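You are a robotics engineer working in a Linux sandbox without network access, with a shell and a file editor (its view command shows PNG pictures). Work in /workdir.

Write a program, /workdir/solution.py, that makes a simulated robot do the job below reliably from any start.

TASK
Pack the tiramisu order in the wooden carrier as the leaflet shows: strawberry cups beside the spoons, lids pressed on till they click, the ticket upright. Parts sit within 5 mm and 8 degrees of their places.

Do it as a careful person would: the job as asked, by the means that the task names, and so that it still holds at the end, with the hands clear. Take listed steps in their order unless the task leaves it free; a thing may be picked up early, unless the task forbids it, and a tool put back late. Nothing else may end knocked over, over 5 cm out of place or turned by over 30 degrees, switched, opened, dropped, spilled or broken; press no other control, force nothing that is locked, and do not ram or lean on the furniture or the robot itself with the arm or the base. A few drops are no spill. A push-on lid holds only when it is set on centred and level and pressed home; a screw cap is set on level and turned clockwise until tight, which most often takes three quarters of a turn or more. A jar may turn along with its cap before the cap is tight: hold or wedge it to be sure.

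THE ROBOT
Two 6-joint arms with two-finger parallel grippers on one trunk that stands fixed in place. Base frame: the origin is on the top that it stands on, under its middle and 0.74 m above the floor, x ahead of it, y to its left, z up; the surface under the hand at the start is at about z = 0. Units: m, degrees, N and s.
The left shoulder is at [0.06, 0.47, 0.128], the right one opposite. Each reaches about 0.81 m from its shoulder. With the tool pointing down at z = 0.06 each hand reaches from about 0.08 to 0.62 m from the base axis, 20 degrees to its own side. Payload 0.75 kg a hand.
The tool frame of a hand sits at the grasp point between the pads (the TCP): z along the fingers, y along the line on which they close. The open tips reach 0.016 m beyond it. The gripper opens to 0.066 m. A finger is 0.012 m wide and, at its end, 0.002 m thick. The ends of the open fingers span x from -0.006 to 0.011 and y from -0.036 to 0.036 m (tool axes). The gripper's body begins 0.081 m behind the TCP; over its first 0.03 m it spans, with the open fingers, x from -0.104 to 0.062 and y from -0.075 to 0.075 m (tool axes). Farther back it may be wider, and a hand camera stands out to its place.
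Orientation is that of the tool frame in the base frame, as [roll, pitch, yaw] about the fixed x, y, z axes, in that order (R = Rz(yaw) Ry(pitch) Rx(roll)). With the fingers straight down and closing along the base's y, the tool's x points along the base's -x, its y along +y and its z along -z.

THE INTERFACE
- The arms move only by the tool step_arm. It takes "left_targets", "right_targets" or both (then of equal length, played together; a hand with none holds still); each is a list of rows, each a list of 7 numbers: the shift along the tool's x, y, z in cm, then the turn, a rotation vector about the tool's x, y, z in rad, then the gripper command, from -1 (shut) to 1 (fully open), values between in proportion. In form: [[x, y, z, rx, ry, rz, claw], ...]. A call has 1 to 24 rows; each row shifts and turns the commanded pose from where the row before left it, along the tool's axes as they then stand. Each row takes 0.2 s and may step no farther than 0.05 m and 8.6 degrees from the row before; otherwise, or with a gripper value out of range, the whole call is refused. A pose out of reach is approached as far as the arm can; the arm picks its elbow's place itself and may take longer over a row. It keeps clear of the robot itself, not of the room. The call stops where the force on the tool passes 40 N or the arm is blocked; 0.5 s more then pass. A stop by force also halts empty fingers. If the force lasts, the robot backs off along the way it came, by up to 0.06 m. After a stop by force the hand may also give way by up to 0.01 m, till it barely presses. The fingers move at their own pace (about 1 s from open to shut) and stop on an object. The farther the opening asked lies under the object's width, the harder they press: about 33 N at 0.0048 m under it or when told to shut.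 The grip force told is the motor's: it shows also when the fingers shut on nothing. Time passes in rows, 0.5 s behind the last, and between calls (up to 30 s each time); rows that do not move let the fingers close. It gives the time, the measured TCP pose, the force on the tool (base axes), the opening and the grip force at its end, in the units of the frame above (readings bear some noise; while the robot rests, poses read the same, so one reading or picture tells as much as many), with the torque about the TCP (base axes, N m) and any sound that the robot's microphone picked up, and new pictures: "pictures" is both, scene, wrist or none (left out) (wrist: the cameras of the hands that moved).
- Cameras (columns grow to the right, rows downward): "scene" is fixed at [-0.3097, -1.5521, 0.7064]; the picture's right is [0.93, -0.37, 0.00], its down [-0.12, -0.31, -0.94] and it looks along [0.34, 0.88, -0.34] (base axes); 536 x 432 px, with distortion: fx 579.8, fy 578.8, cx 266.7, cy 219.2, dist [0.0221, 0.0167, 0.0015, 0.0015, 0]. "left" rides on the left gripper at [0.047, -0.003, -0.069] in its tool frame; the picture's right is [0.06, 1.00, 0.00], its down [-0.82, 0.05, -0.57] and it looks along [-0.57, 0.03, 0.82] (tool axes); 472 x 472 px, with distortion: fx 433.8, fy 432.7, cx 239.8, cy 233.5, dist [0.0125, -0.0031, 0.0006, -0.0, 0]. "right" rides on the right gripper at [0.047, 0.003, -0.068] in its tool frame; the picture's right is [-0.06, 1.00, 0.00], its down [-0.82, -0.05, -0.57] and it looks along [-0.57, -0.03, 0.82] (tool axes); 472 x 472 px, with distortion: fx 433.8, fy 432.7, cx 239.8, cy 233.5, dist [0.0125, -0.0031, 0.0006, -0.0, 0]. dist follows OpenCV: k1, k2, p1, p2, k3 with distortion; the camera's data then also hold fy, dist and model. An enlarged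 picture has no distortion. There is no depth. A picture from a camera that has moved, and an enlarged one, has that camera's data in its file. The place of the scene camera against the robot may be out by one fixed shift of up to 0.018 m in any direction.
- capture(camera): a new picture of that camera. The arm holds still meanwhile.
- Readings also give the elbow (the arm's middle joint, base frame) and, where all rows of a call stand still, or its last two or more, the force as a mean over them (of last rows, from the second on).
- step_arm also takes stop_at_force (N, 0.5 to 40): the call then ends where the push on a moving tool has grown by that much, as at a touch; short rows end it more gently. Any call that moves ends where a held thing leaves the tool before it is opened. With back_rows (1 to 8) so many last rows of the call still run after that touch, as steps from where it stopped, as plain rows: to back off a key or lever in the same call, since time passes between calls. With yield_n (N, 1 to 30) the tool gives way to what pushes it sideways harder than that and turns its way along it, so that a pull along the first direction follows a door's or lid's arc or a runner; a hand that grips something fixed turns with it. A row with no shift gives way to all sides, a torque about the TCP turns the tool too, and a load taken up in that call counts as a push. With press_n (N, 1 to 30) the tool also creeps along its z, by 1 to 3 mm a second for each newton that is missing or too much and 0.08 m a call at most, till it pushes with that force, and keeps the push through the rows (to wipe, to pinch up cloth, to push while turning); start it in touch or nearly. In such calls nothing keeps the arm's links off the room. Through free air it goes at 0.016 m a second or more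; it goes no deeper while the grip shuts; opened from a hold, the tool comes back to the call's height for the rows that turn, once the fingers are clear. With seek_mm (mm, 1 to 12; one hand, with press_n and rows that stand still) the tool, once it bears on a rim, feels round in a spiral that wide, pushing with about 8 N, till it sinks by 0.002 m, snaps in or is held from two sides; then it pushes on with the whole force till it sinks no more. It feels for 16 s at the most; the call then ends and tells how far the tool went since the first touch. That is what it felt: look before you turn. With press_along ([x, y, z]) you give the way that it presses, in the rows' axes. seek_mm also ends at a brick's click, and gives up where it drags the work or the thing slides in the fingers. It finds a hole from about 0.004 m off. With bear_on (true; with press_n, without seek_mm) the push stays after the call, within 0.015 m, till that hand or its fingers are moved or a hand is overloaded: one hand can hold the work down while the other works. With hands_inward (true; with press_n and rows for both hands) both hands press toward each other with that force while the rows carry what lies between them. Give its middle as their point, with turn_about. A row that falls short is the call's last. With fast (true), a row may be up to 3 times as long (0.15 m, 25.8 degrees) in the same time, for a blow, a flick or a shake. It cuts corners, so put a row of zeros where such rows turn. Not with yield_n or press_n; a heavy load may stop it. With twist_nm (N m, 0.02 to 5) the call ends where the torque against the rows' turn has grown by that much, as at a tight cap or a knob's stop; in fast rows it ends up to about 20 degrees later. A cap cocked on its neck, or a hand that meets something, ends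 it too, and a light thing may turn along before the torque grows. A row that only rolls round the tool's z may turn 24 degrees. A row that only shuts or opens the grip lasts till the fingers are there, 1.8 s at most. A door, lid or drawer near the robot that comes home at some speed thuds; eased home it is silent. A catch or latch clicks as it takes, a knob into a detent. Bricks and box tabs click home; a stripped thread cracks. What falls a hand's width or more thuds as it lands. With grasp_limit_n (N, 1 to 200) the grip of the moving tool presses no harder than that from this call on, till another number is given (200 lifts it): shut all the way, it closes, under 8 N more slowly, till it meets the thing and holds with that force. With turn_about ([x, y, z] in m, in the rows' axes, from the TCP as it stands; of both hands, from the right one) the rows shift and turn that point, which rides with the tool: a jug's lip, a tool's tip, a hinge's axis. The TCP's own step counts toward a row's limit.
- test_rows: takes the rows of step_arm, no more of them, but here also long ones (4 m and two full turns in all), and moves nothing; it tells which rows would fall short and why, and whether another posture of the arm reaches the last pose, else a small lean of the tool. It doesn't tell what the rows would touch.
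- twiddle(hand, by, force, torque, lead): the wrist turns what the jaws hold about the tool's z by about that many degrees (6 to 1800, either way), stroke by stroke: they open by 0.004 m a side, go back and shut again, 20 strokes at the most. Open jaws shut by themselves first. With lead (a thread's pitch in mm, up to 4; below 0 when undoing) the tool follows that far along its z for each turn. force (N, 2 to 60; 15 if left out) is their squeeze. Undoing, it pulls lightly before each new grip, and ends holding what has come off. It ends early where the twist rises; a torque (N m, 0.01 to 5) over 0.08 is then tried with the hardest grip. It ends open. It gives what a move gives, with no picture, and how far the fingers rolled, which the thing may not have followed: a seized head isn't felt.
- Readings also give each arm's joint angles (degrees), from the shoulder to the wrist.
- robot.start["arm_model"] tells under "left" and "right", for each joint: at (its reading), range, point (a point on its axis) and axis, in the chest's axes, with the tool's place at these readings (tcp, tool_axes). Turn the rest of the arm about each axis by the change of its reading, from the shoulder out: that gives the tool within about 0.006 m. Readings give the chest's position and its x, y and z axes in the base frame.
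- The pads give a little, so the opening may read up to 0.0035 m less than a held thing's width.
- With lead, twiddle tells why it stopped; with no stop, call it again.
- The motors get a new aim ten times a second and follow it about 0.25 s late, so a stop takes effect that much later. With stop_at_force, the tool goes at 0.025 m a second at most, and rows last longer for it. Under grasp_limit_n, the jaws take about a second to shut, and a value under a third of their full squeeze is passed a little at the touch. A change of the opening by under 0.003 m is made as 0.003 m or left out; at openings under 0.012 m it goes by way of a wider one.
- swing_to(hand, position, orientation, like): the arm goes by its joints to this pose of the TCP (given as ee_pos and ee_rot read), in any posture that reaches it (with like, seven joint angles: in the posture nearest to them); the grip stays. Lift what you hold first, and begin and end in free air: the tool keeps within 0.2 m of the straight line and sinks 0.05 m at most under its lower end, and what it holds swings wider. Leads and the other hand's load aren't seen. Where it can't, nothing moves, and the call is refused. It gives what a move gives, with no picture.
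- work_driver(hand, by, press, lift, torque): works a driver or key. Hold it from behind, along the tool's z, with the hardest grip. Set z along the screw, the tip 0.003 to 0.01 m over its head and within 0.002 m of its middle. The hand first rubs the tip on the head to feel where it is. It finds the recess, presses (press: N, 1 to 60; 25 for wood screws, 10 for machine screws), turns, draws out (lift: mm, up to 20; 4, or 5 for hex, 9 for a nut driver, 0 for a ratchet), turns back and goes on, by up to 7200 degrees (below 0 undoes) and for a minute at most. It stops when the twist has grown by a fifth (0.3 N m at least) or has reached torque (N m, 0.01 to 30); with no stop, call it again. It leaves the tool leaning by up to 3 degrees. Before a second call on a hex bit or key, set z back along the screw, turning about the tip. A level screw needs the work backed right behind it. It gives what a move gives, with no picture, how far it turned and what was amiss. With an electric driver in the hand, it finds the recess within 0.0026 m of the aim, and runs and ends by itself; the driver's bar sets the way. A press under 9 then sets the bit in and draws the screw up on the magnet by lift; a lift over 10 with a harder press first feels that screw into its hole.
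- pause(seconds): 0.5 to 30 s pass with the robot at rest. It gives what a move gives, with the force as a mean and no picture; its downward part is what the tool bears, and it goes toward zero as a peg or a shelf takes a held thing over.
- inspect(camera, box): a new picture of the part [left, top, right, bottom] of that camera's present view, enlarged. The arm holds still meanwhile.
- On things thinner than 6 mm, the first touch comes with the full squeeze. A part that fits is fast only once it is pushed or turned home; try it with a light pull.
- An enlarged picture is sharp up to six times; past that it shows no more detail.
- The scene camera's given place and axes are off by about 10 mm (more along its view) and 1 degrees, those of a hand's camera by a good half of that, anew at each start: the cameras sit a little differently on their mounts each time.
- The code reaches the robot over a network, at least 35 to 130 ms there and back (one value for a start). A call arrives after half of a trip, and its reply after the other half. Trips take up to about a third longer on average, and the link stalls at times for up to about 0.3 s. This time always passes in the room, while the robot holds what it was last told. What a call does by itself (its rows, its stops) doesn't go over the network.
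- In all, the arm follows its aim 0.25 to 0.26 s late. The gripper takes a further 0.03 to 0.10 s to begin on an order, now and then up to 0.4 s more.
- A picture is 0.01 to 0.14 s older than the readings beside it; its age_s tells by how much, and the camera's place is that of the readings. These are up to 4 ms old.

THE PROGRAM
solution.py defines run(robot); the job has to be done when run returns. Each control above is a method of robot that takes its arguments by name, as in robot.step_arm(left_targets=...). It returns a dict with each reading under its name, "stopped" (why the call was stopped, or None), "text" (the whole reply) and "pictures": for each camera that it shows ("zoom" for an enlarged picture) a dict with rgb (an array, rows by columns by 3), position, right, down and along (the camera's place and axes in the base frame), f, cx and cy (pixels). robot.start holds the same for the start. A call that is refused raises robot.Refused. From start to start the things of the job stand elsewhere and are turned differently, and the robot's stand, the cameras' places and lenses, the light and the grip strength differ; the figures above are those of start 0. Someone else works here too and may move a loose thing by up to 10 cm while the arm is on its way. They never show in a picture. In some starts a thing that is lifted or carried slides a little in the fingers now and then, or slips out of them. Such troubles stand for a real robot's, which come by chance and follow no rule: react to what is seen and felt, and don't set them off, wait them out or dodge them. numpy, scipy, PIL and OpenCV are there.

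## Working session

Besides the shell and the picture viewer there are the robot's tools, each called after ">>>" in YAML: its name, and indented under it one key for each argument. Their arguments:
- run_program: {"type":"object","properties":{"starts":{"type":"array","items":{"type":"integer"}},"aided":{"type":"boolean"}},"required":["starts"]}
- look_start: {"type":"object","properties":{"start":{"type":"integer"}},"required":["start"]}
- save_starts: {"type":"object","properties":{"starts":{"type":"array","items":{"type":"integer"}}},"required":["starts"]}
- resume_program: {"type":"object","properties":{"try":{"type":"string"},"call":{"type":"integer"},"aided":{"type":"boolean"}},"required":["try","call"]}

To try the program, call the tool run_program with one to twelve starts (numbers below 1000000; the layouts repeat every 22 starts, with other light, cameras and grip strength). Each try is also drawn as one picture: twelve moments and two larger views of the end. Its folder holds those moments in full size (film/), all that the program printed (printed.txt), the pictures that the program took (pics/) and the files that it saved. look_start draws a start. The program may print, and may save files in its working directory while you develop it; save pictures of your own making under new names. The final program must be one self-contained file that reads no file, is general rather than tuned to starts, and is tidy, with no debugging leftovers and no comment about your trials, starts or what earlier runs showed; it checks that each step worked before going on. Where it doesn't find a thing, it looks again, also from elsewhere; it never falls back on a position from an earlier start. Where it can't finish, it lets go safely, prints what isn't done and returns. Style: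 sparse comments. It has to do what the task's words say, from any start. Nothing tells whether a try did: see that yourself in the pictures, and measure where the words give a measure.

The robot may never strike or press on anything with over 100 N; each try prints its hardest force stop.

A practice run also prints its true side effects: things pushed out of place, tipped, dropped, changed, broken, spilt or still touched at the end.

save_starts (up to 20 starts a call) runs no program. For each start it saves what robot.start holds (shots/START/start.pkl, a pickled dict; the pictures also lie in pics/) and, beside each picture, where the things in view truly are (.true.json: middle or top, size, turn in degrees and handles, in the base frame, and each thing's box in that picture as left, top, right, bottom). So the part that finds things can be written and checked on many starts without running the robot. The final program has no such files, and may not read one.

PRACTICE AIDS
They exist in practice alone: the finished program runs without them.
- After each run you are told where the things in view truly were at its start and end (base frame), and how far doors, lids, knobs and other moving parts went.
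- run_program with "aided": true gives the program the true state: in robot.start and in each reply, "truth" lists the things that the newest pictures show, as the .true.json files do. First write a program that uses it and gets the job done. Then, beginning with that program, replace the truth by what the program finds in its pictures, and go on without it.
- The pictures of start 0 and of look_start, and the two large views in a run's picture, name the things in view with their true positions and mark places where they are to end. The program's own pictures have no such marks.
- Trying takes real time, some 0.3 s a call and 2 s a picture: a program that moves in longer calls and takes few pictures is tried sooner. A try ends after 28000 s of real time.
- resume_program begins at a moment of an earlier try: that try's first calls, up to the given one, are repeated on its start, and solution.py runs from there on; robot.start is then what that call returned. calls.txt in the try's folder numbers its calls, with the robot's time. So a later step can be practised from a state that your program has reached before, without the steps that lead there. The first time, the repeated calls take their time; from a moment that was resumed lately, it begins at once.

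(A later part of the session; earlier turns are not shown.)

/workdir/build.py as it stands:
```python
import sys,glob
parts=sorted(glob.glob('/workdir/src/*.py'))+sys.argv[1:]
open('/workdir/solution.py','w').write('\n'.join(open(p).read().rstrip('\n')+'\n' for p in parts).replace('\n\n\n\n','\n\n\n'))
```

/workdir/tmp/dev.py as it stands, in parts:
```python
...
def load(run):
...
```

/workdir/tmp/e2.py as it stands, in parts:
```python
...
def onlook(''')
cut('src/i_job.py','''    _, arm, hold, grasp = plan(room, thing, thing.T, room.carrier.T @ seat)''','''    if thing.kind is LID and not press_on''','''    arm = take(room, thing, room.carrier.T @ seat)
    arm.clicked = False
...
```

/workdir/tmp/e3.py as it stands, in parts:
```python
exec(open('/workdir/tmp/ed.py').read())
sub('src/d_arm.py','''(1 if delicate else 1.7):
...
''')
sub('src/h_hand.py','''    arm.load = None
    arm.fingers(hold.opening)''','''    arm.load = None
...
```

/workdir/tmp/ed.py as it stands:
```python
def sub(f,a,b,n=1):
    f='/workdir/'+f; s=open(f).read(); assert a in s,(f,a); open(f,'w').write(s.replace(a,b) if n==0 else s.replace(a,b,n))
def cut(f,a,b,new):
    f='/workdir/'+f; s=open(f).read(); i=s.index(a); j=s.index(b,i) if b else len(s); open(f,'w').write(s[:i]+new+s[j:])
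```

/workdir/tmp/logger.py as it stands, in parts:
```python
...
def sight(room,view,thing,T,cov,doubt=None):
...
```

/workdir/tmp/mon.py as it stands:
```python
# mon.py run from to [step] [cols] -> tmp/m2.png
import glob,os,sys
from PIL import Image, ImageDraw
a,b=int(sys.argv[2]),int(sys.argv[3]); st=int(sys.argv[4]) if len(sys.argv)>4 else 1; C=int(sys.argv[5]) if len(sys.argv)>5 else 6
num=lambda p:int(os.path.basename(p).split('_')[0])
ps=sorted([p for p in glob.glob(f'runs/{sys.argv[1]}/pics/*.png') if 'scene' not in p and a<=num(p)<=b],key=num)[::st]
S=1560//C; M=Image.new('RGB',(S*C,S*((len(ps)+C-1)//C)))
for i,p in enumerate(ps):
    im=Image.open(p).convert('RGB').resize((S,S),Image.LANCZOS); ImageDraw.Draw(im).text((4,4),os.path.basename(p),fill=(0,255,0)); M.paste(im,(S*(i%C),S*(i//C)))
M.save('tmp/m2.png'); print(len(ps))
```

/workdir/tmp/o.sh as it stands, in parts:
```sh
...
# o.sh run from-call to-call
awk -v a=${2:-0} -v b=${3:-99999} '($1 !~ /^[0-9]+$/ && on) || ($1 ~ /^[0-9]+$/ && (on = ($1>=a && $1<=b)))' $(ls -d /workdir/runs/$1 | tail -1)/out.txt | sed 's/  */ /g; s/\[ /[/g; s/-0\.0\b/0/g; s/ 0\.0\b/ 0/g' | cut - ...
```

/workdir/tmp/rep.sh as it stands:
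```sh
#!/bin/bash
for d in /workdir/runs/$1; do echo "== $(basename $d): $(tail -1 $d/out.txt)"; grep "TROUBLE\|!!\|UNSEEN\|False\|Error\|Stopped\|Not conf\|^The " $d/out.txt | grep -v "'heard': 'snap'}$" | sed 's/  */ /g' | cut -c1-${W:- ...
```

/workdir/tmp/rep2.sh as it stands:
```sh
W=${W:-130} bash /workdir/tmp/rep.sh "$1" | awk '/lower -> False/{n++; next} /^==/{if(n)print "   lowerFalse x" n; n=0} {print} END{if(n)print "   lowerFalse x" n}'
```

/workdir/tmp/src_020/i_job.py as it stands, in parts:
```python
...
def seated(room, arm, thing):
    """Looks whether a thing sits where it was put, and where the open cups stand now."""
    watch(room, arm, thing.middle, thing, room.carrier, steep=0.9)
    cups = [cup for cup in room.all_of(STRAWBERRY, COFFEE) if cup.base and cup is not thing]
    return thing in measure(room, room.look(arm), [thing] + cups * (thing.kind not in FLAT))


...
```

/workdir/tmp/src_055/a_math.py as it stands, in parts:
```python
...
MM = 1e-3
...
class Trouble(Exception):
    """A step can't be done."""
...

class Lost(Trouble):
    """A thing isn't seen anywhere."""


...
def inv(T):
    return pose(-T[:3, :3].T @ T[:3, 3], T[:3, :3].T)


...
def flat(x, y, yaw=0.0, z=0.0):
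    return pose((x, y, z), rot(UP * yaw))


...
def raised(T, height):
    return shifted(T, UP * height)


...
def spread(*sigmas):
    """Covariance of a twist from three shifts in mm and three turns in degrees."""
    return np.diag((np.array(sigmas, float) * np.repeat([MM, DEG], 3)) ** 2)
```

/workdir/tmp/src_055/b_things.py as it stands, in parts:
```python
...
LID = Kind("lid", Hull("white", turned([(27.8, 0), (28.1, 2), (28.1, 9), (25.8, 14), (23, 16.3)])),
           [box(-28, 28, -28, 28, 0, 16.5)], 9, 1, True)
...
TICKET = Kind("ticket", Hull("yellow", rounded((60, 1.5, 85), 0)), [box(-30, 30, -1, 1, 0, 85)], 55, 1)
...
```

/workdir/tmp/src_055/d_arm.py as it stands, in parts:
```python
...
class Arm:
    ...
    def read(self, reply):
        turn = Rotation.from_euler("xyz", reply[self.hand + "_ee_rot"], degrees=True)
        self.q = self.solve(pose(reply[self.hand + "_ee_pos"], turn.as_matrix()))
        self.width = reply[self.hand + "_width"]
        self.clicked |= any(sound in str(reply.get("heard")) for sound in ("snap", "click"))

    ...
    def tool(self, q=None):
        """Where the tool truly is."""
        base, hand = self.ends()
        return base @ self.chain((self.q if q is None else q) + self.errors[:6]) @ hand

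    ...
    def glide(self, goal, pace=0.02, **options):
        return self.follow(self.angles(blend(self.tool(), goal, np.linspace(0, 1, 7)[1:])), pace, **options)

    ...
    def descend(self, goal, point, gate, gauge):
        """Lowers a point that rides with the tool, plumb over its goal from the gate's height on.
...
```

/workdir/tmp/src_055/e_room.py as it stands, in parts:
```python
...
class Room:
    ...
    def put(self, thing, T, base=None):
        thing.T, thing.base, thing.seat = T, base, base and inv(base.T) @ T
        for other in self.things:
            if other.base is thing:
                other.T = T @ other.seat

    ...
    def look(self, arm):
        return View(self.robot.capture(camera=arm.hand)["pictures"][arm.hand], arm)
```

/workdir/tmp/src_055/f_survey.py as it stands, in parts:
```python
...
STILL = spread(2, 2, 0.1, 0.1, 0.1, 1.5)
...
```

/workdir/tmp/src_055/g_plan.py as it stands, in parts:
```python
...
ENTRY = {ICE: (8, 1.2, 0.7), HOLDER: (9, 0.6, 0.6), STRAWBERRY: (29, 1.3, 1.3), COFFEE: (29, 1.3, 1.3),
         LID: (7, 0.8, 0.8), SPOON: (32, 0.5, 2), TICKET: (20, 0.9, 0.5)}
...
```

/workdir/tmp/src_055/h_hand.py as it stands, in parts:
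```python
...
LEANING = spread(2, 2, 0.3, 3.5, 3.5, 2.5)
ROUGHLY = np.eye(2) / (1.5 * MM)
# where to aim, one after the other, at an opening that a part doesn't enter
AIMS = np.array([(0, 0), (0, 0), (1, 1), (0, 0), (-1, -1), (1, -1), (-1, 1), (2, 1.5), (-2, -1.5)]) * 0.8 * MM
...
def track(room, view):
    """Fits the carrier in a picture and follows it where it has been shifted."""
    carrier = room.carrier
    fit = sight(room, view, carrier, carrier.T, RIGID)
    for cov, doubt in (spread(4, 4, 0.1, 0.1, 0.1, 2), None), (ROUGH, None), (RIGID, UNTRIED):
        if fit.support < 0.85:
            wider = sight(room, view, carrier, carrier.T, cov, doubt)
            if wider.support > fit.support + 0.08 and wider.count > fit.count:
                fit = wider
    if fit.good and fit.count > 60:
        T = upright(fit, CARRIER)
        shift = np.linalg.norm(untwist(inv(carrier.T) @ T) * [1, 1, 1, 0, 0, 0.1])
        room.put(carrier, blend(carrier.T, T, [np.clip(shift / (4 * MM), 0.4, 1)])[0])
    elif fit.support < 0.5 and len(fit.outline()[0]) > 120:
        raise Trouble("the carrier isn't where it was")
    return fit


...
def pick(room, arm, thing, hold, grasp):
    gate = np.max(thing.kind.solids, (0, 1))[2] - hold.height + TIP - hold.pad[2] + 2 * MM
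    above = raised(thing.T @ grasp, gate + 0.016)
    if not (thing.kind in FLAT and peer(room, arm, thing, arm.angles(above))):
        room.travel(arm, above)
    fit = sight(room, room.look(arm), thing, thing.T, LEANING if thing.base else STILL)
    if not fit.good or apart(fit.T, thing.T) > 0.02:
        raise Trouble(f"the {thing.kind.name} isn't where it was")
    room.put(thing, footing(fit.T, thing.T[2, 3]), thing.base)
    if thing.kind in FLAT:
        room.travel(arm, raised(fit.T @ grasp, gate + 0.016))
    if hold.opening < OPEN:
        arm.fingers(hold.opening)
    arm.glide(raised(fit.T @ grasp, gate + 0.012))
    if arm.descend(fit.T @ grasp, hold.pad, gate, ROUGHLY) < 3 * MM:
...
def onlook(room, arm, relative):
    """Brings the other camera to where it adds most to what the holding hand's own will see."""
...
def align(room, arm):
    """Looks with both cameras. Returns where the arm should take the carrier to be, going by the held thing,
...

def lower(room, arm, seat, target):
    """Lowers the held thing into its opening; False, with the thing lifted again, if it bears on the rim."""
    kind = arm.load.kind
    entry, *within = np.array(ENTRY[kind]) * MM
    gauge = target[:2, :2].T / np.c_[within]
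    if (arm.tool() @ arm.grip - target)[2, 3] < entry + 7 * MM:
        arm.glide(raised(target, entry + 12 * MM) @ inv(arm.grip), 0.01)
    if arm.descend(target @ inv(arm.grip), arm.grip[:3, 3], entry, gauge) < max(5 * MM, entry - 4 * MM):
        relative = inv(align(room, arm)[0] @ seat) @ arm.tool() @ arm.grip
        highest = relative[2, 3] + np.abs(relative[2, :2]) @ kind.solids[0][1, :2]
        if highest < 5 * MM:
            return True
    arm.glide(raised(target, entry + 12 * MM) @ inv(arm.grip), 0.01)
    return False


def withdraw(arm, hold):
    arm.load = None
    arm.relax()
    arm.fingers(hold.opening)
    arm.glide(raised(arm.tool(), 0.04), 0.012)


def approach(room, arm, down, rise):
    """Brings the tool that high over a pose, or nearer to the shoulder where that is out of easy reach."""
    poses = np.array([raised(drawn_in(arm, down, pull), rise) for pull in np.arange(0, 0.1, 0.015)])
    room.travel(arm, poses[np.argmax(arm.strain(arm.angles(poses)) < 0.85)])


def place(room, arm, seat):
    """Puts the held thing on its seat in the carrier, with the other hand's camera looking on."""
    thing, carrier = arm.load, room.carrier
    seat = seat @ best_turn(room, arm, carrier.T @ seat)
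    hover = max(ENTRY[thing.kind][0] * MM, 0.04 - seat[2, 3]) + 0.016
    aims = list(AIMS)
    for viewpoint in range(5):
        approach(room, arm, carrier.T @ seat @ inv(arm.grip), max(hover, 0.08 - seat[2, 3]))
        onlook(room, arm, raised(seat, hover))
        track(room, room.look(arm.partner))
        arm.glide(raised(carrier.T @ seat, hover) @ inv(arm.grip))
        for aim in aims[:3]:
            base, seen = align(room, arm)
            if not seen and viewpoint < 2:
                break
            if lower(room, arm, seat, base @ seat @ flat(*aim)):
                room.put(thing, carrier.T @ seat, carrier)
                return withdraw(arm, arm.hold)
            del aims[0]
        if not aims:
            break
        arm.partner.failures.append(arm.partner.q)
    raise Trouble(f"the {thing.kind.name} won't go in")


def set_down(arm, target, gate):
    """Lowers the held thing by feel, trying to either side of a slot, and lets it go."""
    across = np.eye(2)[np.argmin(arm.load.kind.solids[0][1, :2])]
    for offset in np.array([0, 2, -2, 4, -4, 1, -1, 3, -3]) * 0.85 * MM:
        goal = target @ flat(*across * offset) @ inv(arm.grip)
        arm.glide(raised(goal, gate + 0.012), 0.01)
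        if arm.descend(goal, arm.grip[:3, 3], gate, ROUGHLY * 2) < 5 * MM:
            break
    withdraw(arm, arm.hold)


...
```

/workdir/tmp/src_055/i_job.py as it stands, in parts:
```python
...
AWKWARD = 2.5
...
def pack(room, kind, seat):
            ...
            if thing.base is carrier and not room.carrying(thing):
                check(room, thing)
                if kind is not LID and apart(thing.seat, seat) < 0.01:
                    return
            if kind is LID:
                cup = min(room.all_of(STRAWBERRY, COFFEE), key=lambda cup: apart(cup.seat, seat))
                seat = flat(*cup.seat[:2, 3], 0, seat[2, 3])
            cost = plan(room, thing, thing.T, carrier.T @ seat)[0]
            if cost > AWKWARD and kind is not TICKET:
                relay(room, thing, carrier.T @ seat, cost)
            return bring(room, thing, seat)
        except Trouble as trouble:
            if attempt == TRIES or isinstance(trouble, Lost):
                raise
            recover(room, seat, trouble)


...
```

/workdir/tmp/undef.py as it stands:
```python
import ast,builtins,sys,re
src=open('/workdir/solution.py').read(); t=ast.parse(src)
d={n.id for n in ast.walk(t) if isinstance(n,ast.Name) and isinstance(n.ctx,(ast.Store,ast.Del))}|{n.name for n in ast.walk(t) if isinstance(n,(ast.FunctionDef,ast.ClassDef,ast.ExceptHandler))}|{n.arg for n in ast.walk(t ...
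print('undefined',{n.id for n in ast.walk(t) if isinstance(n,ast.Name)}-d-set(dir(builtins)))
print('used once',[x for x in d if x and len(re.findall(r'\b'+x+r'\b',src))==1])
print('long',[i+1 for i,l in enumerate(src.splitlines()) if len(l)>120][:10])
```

View /workdir/tmp/m2.png

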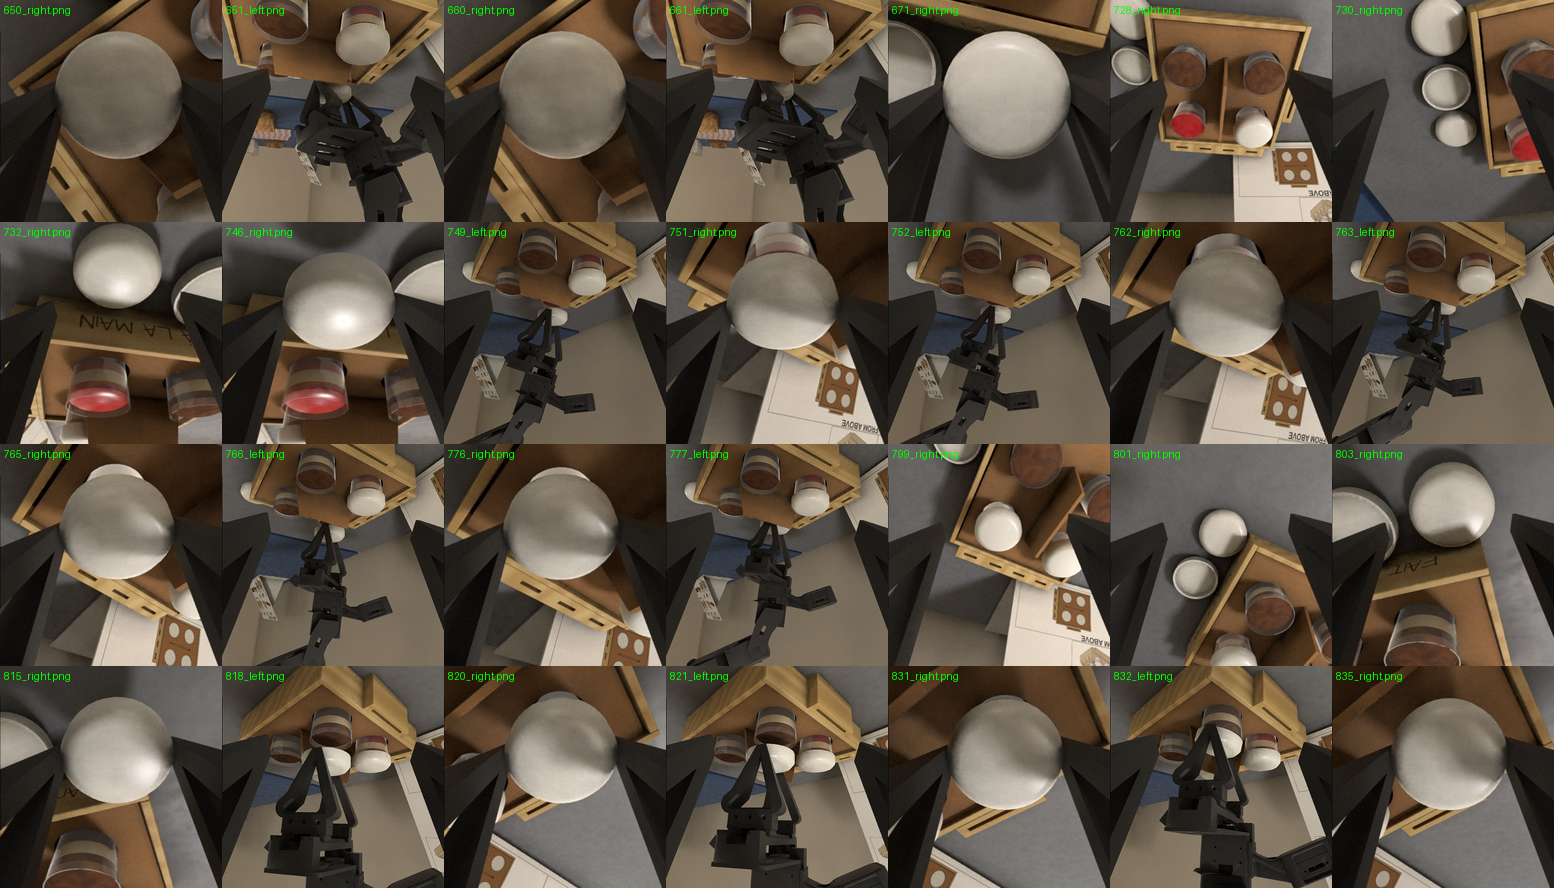

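```bash
cd /workdir; python3 tmp/mon.py 056_start5010 385 645 1 8
```

```text
59
```

View /workdir/tmp/m2.png

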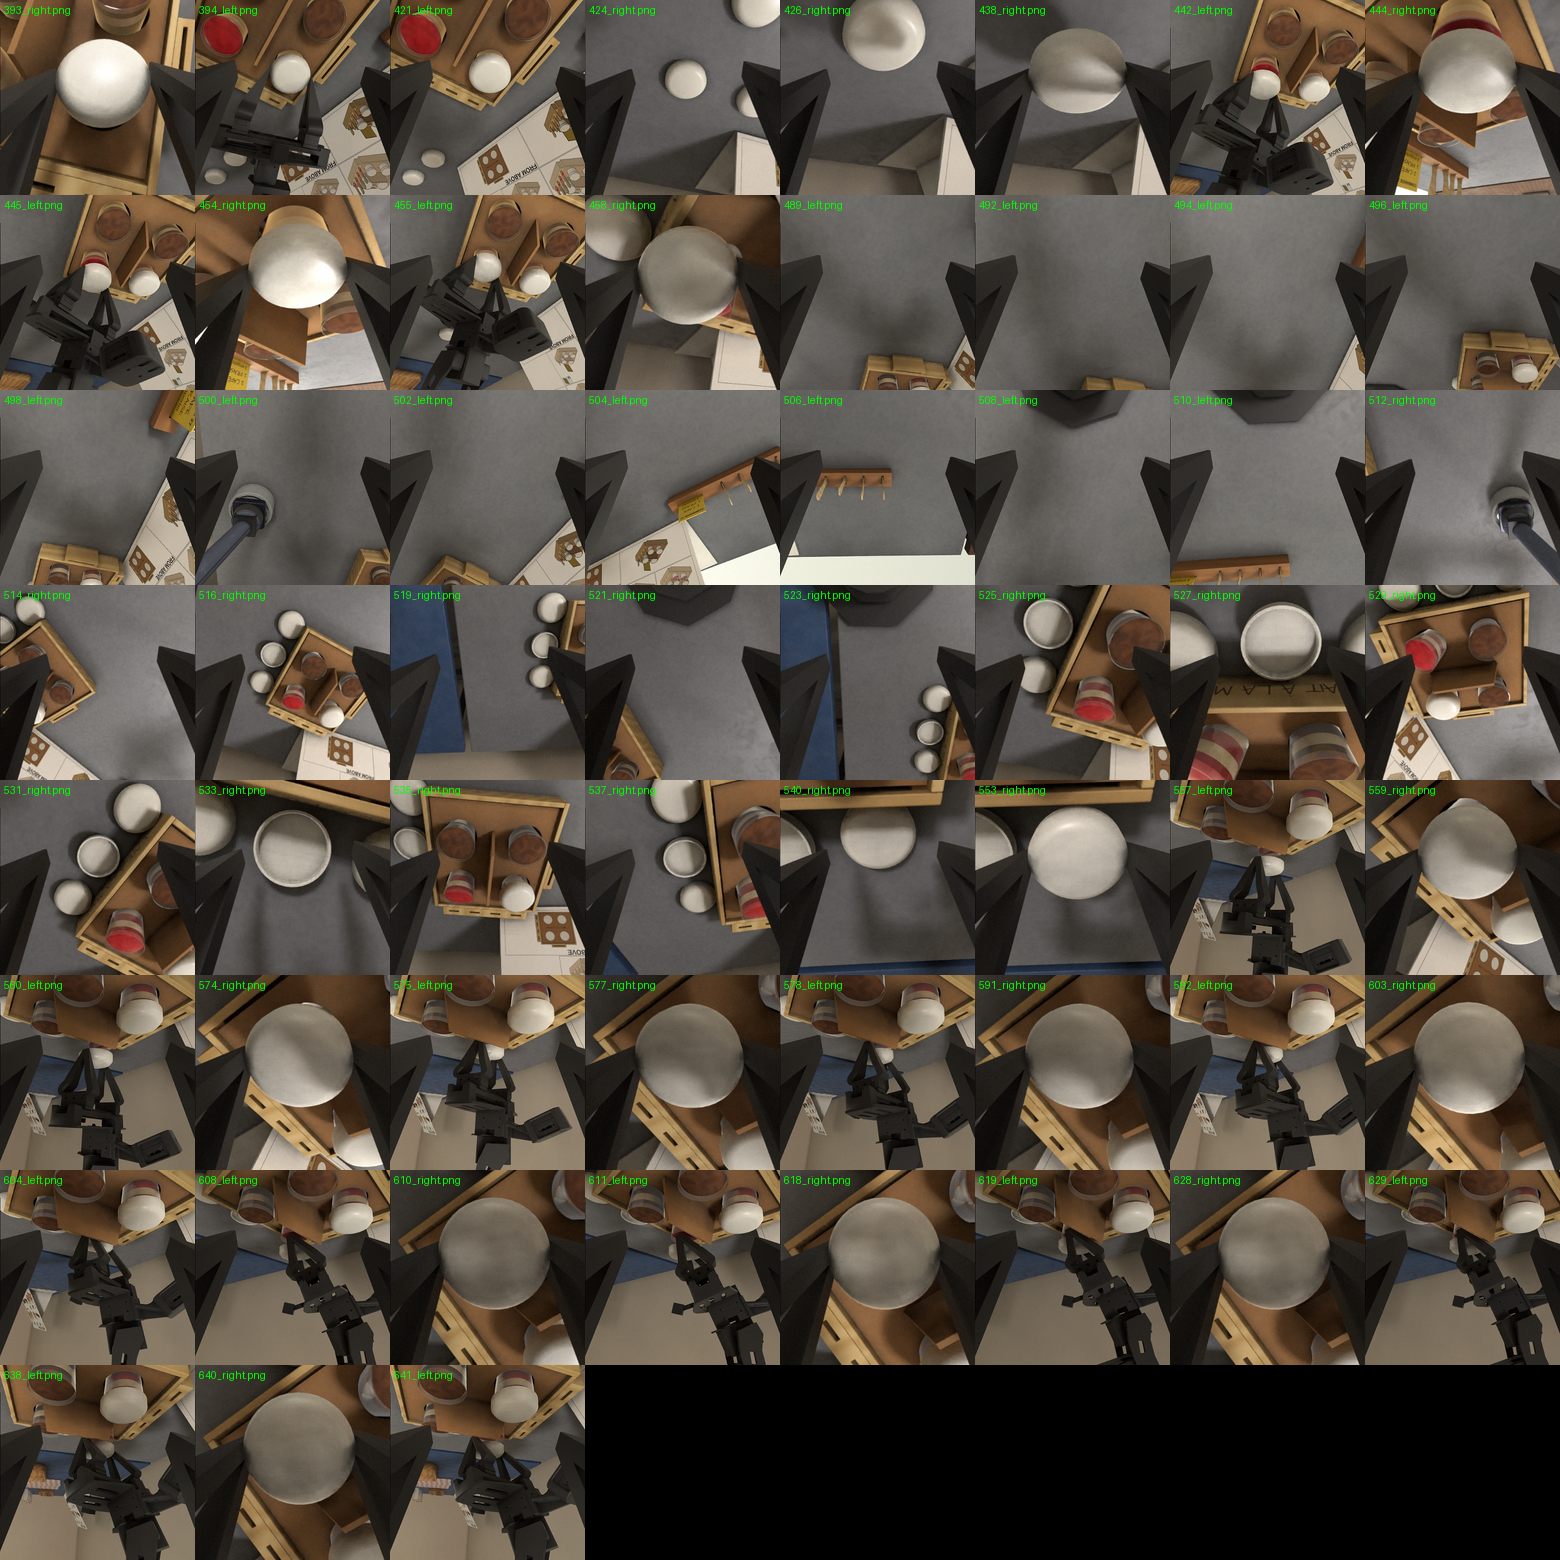

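```bash
cd /workdir; sed -n 16,36p src/a_math.py; cat > tmp/e1.py <<'E'
exec(open('/workdir/tmp/ed.py').read())
sub('src/a_math.py','class Lost(Trouble):','''class Moved(Trouble):
    """The carrier doesn't show where it was."""


class Lost(Trouble):''')
H='src/h_hand.py'
sub(H,'''raise Trouble("the carrier isn't where it was")''','''raise Moved("the carrier isn't where it was")''')
sub(H,'''ROUGHLY = np.eye(2)''','''COCKED = spread(3, 3, 3, 8, 8, 2.5)
ROUGHLY = np.eye(2)''')
sub(H,'''    fit = sight(room, room.look(arm), thing, thing.T, LEANING if thing.base else STILL)
''','''    cov = STILL if not thing.base else COCKED if thing.kind.round else LEANING
    fit = sight(room, room.look(arm), thing, thing.T, cov)
''')
cut(H,'def lower(','def withdraw(','''def seated(room, arm, seat):
    """Whether the cameras find the held thing down on its seat all round."""
    relative = inv(align(room, arm)[0] @ seat) @ arm.tool() @ arm.grip
    return relative[2, 3] + np.abs(relative[2, :2]) @ arm.load.kind.solids[0][1, :2] < 5 * MM


def lower(room, arm, seat, target):
    """Lowers the held thing into its opening; unless it is then home, it is lifted straight out again."""
    entry, *within = np.array(ENTRY[arm.load.kind]) * MM
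    gauge, above, home = target[:2, :2].T / np.c_[within], raised(target, entry + 12 * MM), False
    if (arm.tool() @ arm.grip - target)[2, 3] < entry + 7 * MM:
        arm.glide(above @ inv(arm.grip), 0.01)
    height = arm.descend(target @ inv(arm.grip), arm.grip[:3, 3], entry, gauge)
    try:
        home = arm.clicked or (height < max(5 * MM, entry - 4 * MM) and seated(room, arm, seat))
    finally:
        if not home:
            arm.glide(above @ inv(arm.grip), 0.01)
    return home


''')
cut(H,'''    aims = list(AIMS)
''','def set_down(','''    aims, alarms = list(AIMS), 0
    for viewpoint in range(5):
        approach(room, arm, carrier.T @ seat @ inv(arm.grip), max(hover, 0.08 - seat[2, 3]))
        onlook(room, arm, raised(seat, hover))
        try:
            track(room, room.look(arm.partner))
            arm.glide(raised(carrier.T @ seat, hover) @ inv(arm.grip))
            for aim in aims[:3]:
                base, seen = align(room, arm)
                if not seen and viewpoint < 2:
                    break
                if lower(room, arm, seat, base @ seat @ flat(*aim)):
                    room.put(thing, carrier.T @ seat, carrier)
                    return withdraw(arm, arm.hold)
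                del aims[0]
        except Moved:
            alarms += 1
            if alarms > 1:  # a single view may be a poor one
                raise
        if not aims:
            break
        arm.partner.failures.append(arm.partner.q)
    raise Trouble(f"the {thing.kind.name} won't go in")


''')
sub('src/i_job.py','''            if cost > AWKWARD and kind is not TICKET:
''','''            if kind is LID and thing.base:  # it may lie cocked, and is gripped level only from the table
                cost = np.inf
            if cost > AWKWARD and kind is not TICKET:
''')
E
python3 tmp/e1.py; python3 build.py; python3 tmp/undef.py; cat src/g_plan.py | sed -n 1,62p; python3 build.py tmp/logger.py
```

```text
class Trouble(Exception):
    """A step can't be done."""


class Blocked(Trouble):
    """An arm has no way to a pose."""


class Lost(Trouble):
    """A thing isn't seen anywhere."""


class Slipped(Trouble):
    """A held thing has left the fingers."""


# ---------------------------------------------------------------- geometry

def skew(v):
undefined set()
used once []
long []

# ---------------------------------------------------------------- choosing grips

class Hold:
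    """A way to take a part; lengths in mm."""

    def __init__(self, headings, height, depth, width, opening, squeeze, back=0, cost=0.0):
        self.headings = np.array(headings) * DEG  # of the tool in the part's frame
        self.height, self.back = height * MM, back * MM  # of the grip on the part
        self.pad = np.array([2 * MM, 0, TIP - depth * MM])  # of the grip on the tool
        self.width, self.opening, self.squeeze, self.cost = width * MM, opening * MM, squeeze, cost
        self.thin = width < 3  # the hand's own camera then sees the part edge on
        self.turns = pose(np.zeros((len(headings), 3)), about(2, self.headings - self.headings[0]))

    def grasps(self, tilt):
        point = about(2, self.headings[0]) @ [-self.back, 0, self.height + 4 * MM * abs(np.sin(tilt))]
        return self.turns @ downward(point, self.headings[0], tilt) @ pose(-self.pad)


ANY = range(0, 360, 15)
CUP_HOLD = Hold(ANY, 57, 13, 51, 66, 10)
HOLDS = {ICE: [Hold((0, 180), 17.5, 5, 36, 52, 20)], HOLDER: [Hold((0, 180), 46, 10, 4, 26, 20)],
         STRAWBERRY: [CUP_HOLD], COFFEE: [CUP_HOLD], LID: [Hold(ANY, 7, 4, 56, 66, 10)],
         SPOON: [Hold((90, 270), 84, 9, 2, 22, 20), Hold((0, 180), 82, 7, 17, 36, 15, cost=0.8)],
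         TICKET: [Hold((0, 180), 74, 9, 0.6, 22, 20), Hold((0, 180), 74, 9, 0.6, 22, 20, back=20, cost=0.3)]}
# how high over its seat a part meets its opening, and how well centred it must be there along x and y (mm)
ENTRY = {ICE: (8, 1.2, 0.7), HOLDER: (9, 0.6, 0.6), STRAWBERRY: (29, 1.3, 1.3), COFFEE: (29, 1.3, 1.3),
         LID: (7, 0.8, 0.8), SPOON: (32, 0.5, 2), TICKET: (20, 0.9, 0.5)}
TILTS = np.arange(-48, 49, 8) * DEG
# where one arm may leave a thing for the other, or hold it out
SPOTS = np.array([flat(x, y) for x in np.arange(0.1, 0.55, 0.04) for y in np.arange(-0.2, 0.21, 0.04)])
MEETINGS = np.array([flat(x, y, yaw * DEG, 0.12) for x in (0.22, 0.3, 0.38) for y in (-0.08, 0, 0.08) for yaw in ANY])


def effort(room, arm, poses, thing, opening, leeway=0):
    """How awkward each tool pose is for taking or leaving a thing; infinite where it can't be had."""
    q = arm.angles(poses)
    strain = np.maximum(arm.strain(q), arm.strain(arm.angles(raised(poses, 0.045))))
    cost = np.where(strain < 0.97 + 0.12 * leeway, 3 * np.maximum(strain - 0.4, 0) ** 2, np.inf)
    cost += 0.2 * (q[:, 5] / np.pi) ** 2 + 0.6 * (1 + poses[:, 2, 2]) + arm.shyness(q)
    cost += 2 * np.maximum(0, -poses[:, 1, 3] * np.sign(arm.shoulder[1]))
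    ok = np.isfinite(cost)
    gap = clearance(arm, poses[ok], hand_balls(opening), room.obstacles(arm, thing, partner_at=[]), -1)
    cost[ok] += np.where(gap > (0.5 - 2 * leeway) * MM, np.maximum(1 - gap / 0.012, 0) ** 2, np.inf)
    return cost


def turn_cost(kind, angle):
    """The ticket should keep its printed side the way the leaflet shows."""
    return (kind is TICKET) * 0.6 * (1 - np.cos(angle))


def plan(room, thing, source, target):
    """The cost, arm, hold and grasp of the best way to carry a thing between two poses in one go."""
    best = np.inf, None, None, None
    for arm, hold, tilt in itertools.product(room.arms, HOLDS[thing.kind], TILTS):
        grasps = hold.grasps(tilt)
        end_on = (thing.kind in FLAT) * np.exp(-((tilt / DEG + 35) / 14) ** 2)  # as its camera would see it
        cost = hold.cost + end_on + effort(room, arm, source @ grasps, thing, hold.opening)
        if cost.min() < best[0]:
            turning = turn_cost(thing.kind, hold.headings[:, None] - hold.headings)
            cost += (effort(room, arm, target @ grasps, thing, hold.opening) + turning).min(1)
```

>>> run_program:
  starts: [5010,5017,5015]

```text
start 5010: the program ran to its end; ended at 1132 s after 789 calls; force stops 0; side effects: none; picture: runs/057_start5010/film.png
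truly, at the start (base frame, m): wooden dessert carrier middle [0.306, 0.12, 0.02], turned -81.0 degrees; ice pack middle [0.25, 0.564, 0.012], turned 126.0 degrees; card pot holder middle [0.29, 0.369, 0.029], turned -166.0 degrees; coffee tiramisu cup middle [0.141, -0.01, 0.03], turned 167.0 degrees; strawberry tiramisu cup middle [0.055, -0.123, 0.03], turned 65.0 degrees; coffee tiramisu cup middle [0.302, -0.097, 0.03], turned 9.0 degrees; strawberry tiramisu cup middle [0.164, -0.218, 0.03], turned 68.0 degrees; wooden dessert spoon middle [0.452, 0.465, 0.053], turned -90.0 degrees; wooden dessert spoon middle [0.452, 0.425, 0.053], turned -90.0 degrees; wooden dessert spoon middle [0.447, 0.385, 0.053], turned -90.0 degrees; wooden dessert spoon middle [0.452, 0.345, 0.053], turned -90.0 degrees; order ticket middle [0.451, 0.265, 0.049], turned -90.0 degrees; domed lid middle [0.035, -0.271, 0.008], turned 99.0 degrees; domed lid middle [0.305, -0.266, 0.008], turned 82.0 degrees; domed lid middle [0.421, -0.197, 0.008], turned -13.0 degrees; domed lid middle [0.423, -0.306, 0.008], turned 115.0 degrees
truly, at the end (base frame, m): wooden dessert carrier middle [0.306, 0.12, 0.02], turned -81.0 degrees; card pot holder middle [0.296, 0.13, 0.06], turned 99.0 degrees; strawberry tiramisu cup middle [0.35, 0.097, 0.035], turned -152.0 degrees; coffee tiramisu cup middle [0.243, 0.164, 0.035], turned 33.0 degrees; strawberry tiramisu cup middle [0.255, 0.081, 0.035], turned 63.0 degrees; wooden dessert spoon middle [0.376, 0.029, 0.055], turned -81.0 degrees; wooden dessert spoon middle [0.331, 0.023, 0.055], turned -81.0 degrees; wooden dessert spoon middle [0.293, 0.017, 0.055], turned -81.0 degrees; wooden dessert spoon middle [0.257, 0.011, 0.055], turned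 -81.0 degrees; order ticket middle [0.4, 0.145, 0.063], turned -81.0 degrees; domed lid middle [0.35, 0.097, 0.066], turned -74.0 degrees; domed lid middle [0.243, 0.164, 0.066], turned 76.0 degrees; domed lid middle [0.338, 0.178, 0.066], turned -63.0 degrees; domed lid middle [0.255, 0.081, 0.066], turned 153.0 degrees

start 5017: the program ran to its end; ended at 1063 s after 799 calls; force stops 0; side effects: none; picture: runs/057_start5017/film.png
truly, at the start (base frame, m): wooden dessert carrier middle [0.36, 0.069, 0.02], turned -175.0 degrees; ice pack middle [0.267, 0.539, 0.012], turned -97.0 degrees; card pot holder middle [0.27, 0.315, 0.029], turned -103.0 degrees; coffee tiramisu cup middle [0.14, -0.035, 0.03], turned -154.0 degrees; strawberry tiramisu cup middle [0.187, -0.237, 0.03], turned 122.0 degrees; coffee tiramisu cup middle [0.331, -0.115, 0.03], turned 14.0 degrees; strawberry tiramisu cup middle [0.304, -0.22, 0.03], turned 91.0 degrees; wooden dessert spoon middle [0.502, 0.465, 0.053], turned -90.0 degrees; wooden dessert spoon middle [0.502, 0.425, 0.053], turned -90.0 degrees; wooden dessert spoon middle [0.497, 0.385, 0.053], turned -90.0 degrees; wooden dessert spoon middle [0.502, 0.345, 0.053], turned -90.0 degrees; order ticket middle [0.501, 0.265, 0.049], turned -90.0 degrees; domed lid middle [0.24, -0.373, 0.008], turned 111.0 degrees; domed lid middle [0.367, -0.368, 0.008], turned 106.0 degrees; domed lid middle [0.447, -0.129, 0.008], turned 115.0 degrees; domed lid middle [0.422, -0.229, 0.008], turned -13.0 degrees
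truly, at the end (base frame, m): wooden dessert carrier middle [0.36, 0.069, 0.02], turned -175.0 degrees; ice pack middle [0.369, 0.078, 0.017], turned -175.0 degrees; card pot holder middle [0.368, 0.078, 0.06], turned 5.0 degrees; coffee tiramisu cup middle [0.415, 0.035, 0.035], turned -104.0 degrees; strawberry tiramisu cup middle [0.324, 0.123, 0.035], turned 127.0 degrees; coffee tiramisu cup middle [0.406, 0.128, 0.035], turned 18.0 degrees; strawberry tiramisu cup middle [0.331, 0.025, 0.035], turned 111.0 degrees; wooden dessert spoon middle [0.265, 0.006, 0.055], turned -175.0 degrees; wooden dessert spoon middle [0.261, 0.044, 0.055], turned -175.0 degrees; wooden dessert spoon middle [0.259, 0.085, 0.055], turned -175.0 degrees; wooden dessert spoon middle [0.255, 0.126, 0.055], turned -175.0 degrees; order ticket middle [0.38, -0.025, 0.063], turned -175.0 degrees; domed lid middle [0.331, 0.025, 0.066], turned 145.0 degrees; domed lid middle [0.406, 0.128, 0.066], turned -176.0 degrees; domed lid middle [0.324, 0.123, 0.066], turned -166.0 degrees; domed lid middle [0.415, 0.035, 0.066], turned -24.0 degrees

start 5015: the program ran to its end; ended at 1204 s after 897 calls; force stops 0; side effects: none; picture: runs/057_start5015/film.png
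truly, at the start (base frame, m): wooden dessert carrier middle [0.312, 0.084, 0.02], turned -97.0 degrees; ice pack middle [0.395, 0.571, 0.012], turned 103.0 degrees; card pot holder middle [0.296, 0.334, 0.029], turned -80.0 degrees; coffee tiramisu cup middle [0.201, -0.091, 0.03], turned -168.0 degrees; strawberry tiramisu cup middle [0.116, -0.112, 0.03], turned 80.0 degrees; coffee tiramisu cup middle [0.364, -0.118, 0.03], turned 170.0 degrees; strawberry tiramisu cup middle [0.233, -0.166, 0.03], turned -6.0 degrees; wooden dessert spoon middle [0.503, 0.465, 0.053], turned -90.0 degrees; wooden dessert spoon middle [0.503, 0.425, 0.053], turned -90.0 degrees; wooden dessert spoon middle [0.497, 0.385, 0.053], turned -90.0 degrees; wooden dessert spoon middle [0.503, 0.345, 0.053], turned -90.0 degrees; order ticket middle [0.502, 0.265, 0.049], turned -90.0 degrees; domed lid middle [0.11, -0.291, 0.008], turned 53.0 degrees; domed lid middle [0.366, -0.305, 0.008], turned 140.0 degrees; domed lid middle [0.465, -0.096, 0.008], turned -46.0 degrees; domed lid middle [0.425, -0.215, 0.008], turned -85.0 degrees
truly, at the end (base frame, m): wooden dessert carrier middle [0.405, 0.106, 0.02], turned -97.0 degrees; ice pack middle [0.398, 0.116, 0.017], turned -97.0 degrees; card pot holder middle [0.399, 0.117, 0.06], turned -97.0 degrees; strawberry tiramisu cup middle [0.442, 0.07, 0.035], turned 148.0 degrees; coffee tiramisu cup middle [0.357, 0.164, 0.035], turned -136.0 degrees; strawberry tiramisu cup middle [0.347, 0.082, 0.035], turned -27.0 degrees; wooden dessert spoon middle [0.443, -0.001, 0.055], turned -97.0 degrees; wooden dessert spoon middle [0.403, 0.004, 0.055], turned -97.0 degrees; wooden dessert spoon middle [0.368, 0.01, 0.055], turned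 -97.0 degrees; wooden dessert spoon middle [0.328, 0.014, 0.055], turned -97.0 degrees; order ticket middle [0.5, 0.103, 0.063], turned -97.0 degrees; domed lid middle [0.442, 0.07, 0.066], turned -118.0 degrees; domed lid middle [0.45, 0.152, 0.066], turned -120.0 degrees; domed lid middle [0.347, 0.082, 0.066], turned -36.0 degrees; domed lid middle [0.357, 0.164, 0.066], turned -116.0 degrees
```

```bash
cd /workdir; bash tmp/rep2.sh '057*' | cut -c1-150; for s in 5010 5017; do echo == $s; awk '/pack lid/{n++} n==N' N=$([ $s = 5010 ] && echo 2 || echo 1) runs/057_start$s/out.txt | sed 's/  */ /g; s/\[ /[/g; s/-0\.0\b/0/g; s/ 0\.0\b/ 0/g' | cut -c1-200 | grep -v "coffee\|strawb\|search" | head -34; done
```

```text
== 057_start5010:  789  1131 end, real 1242 s
   lowerFalse x1
== 057_start5015:  897  1204 end, real 1338 s
 67 128 track TROUBLE the carrier isn't where it was
 70 131 track TROUBLE the carrier isn't where it was
 70 131 place TROUBLE the carrier isn't where it was
   lowerFalse x1
== 057_start5017:  799  1063 end, real 1178 s
   lowerFalse x1
== 5010
== 5017
```

```bash
cd /workdir && python3 build.py && python3 tmp/undef.py; wc -l solution.py; grep -n "logger\|truth\|open(" solution.py | head; python3 -c "import solution; print('ok')"; cp solution.py tmp/final_058.py; cp -r src tmp/src_058
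```

```text
undefined set()
used once []
long []
1979 solution.py
ok
```

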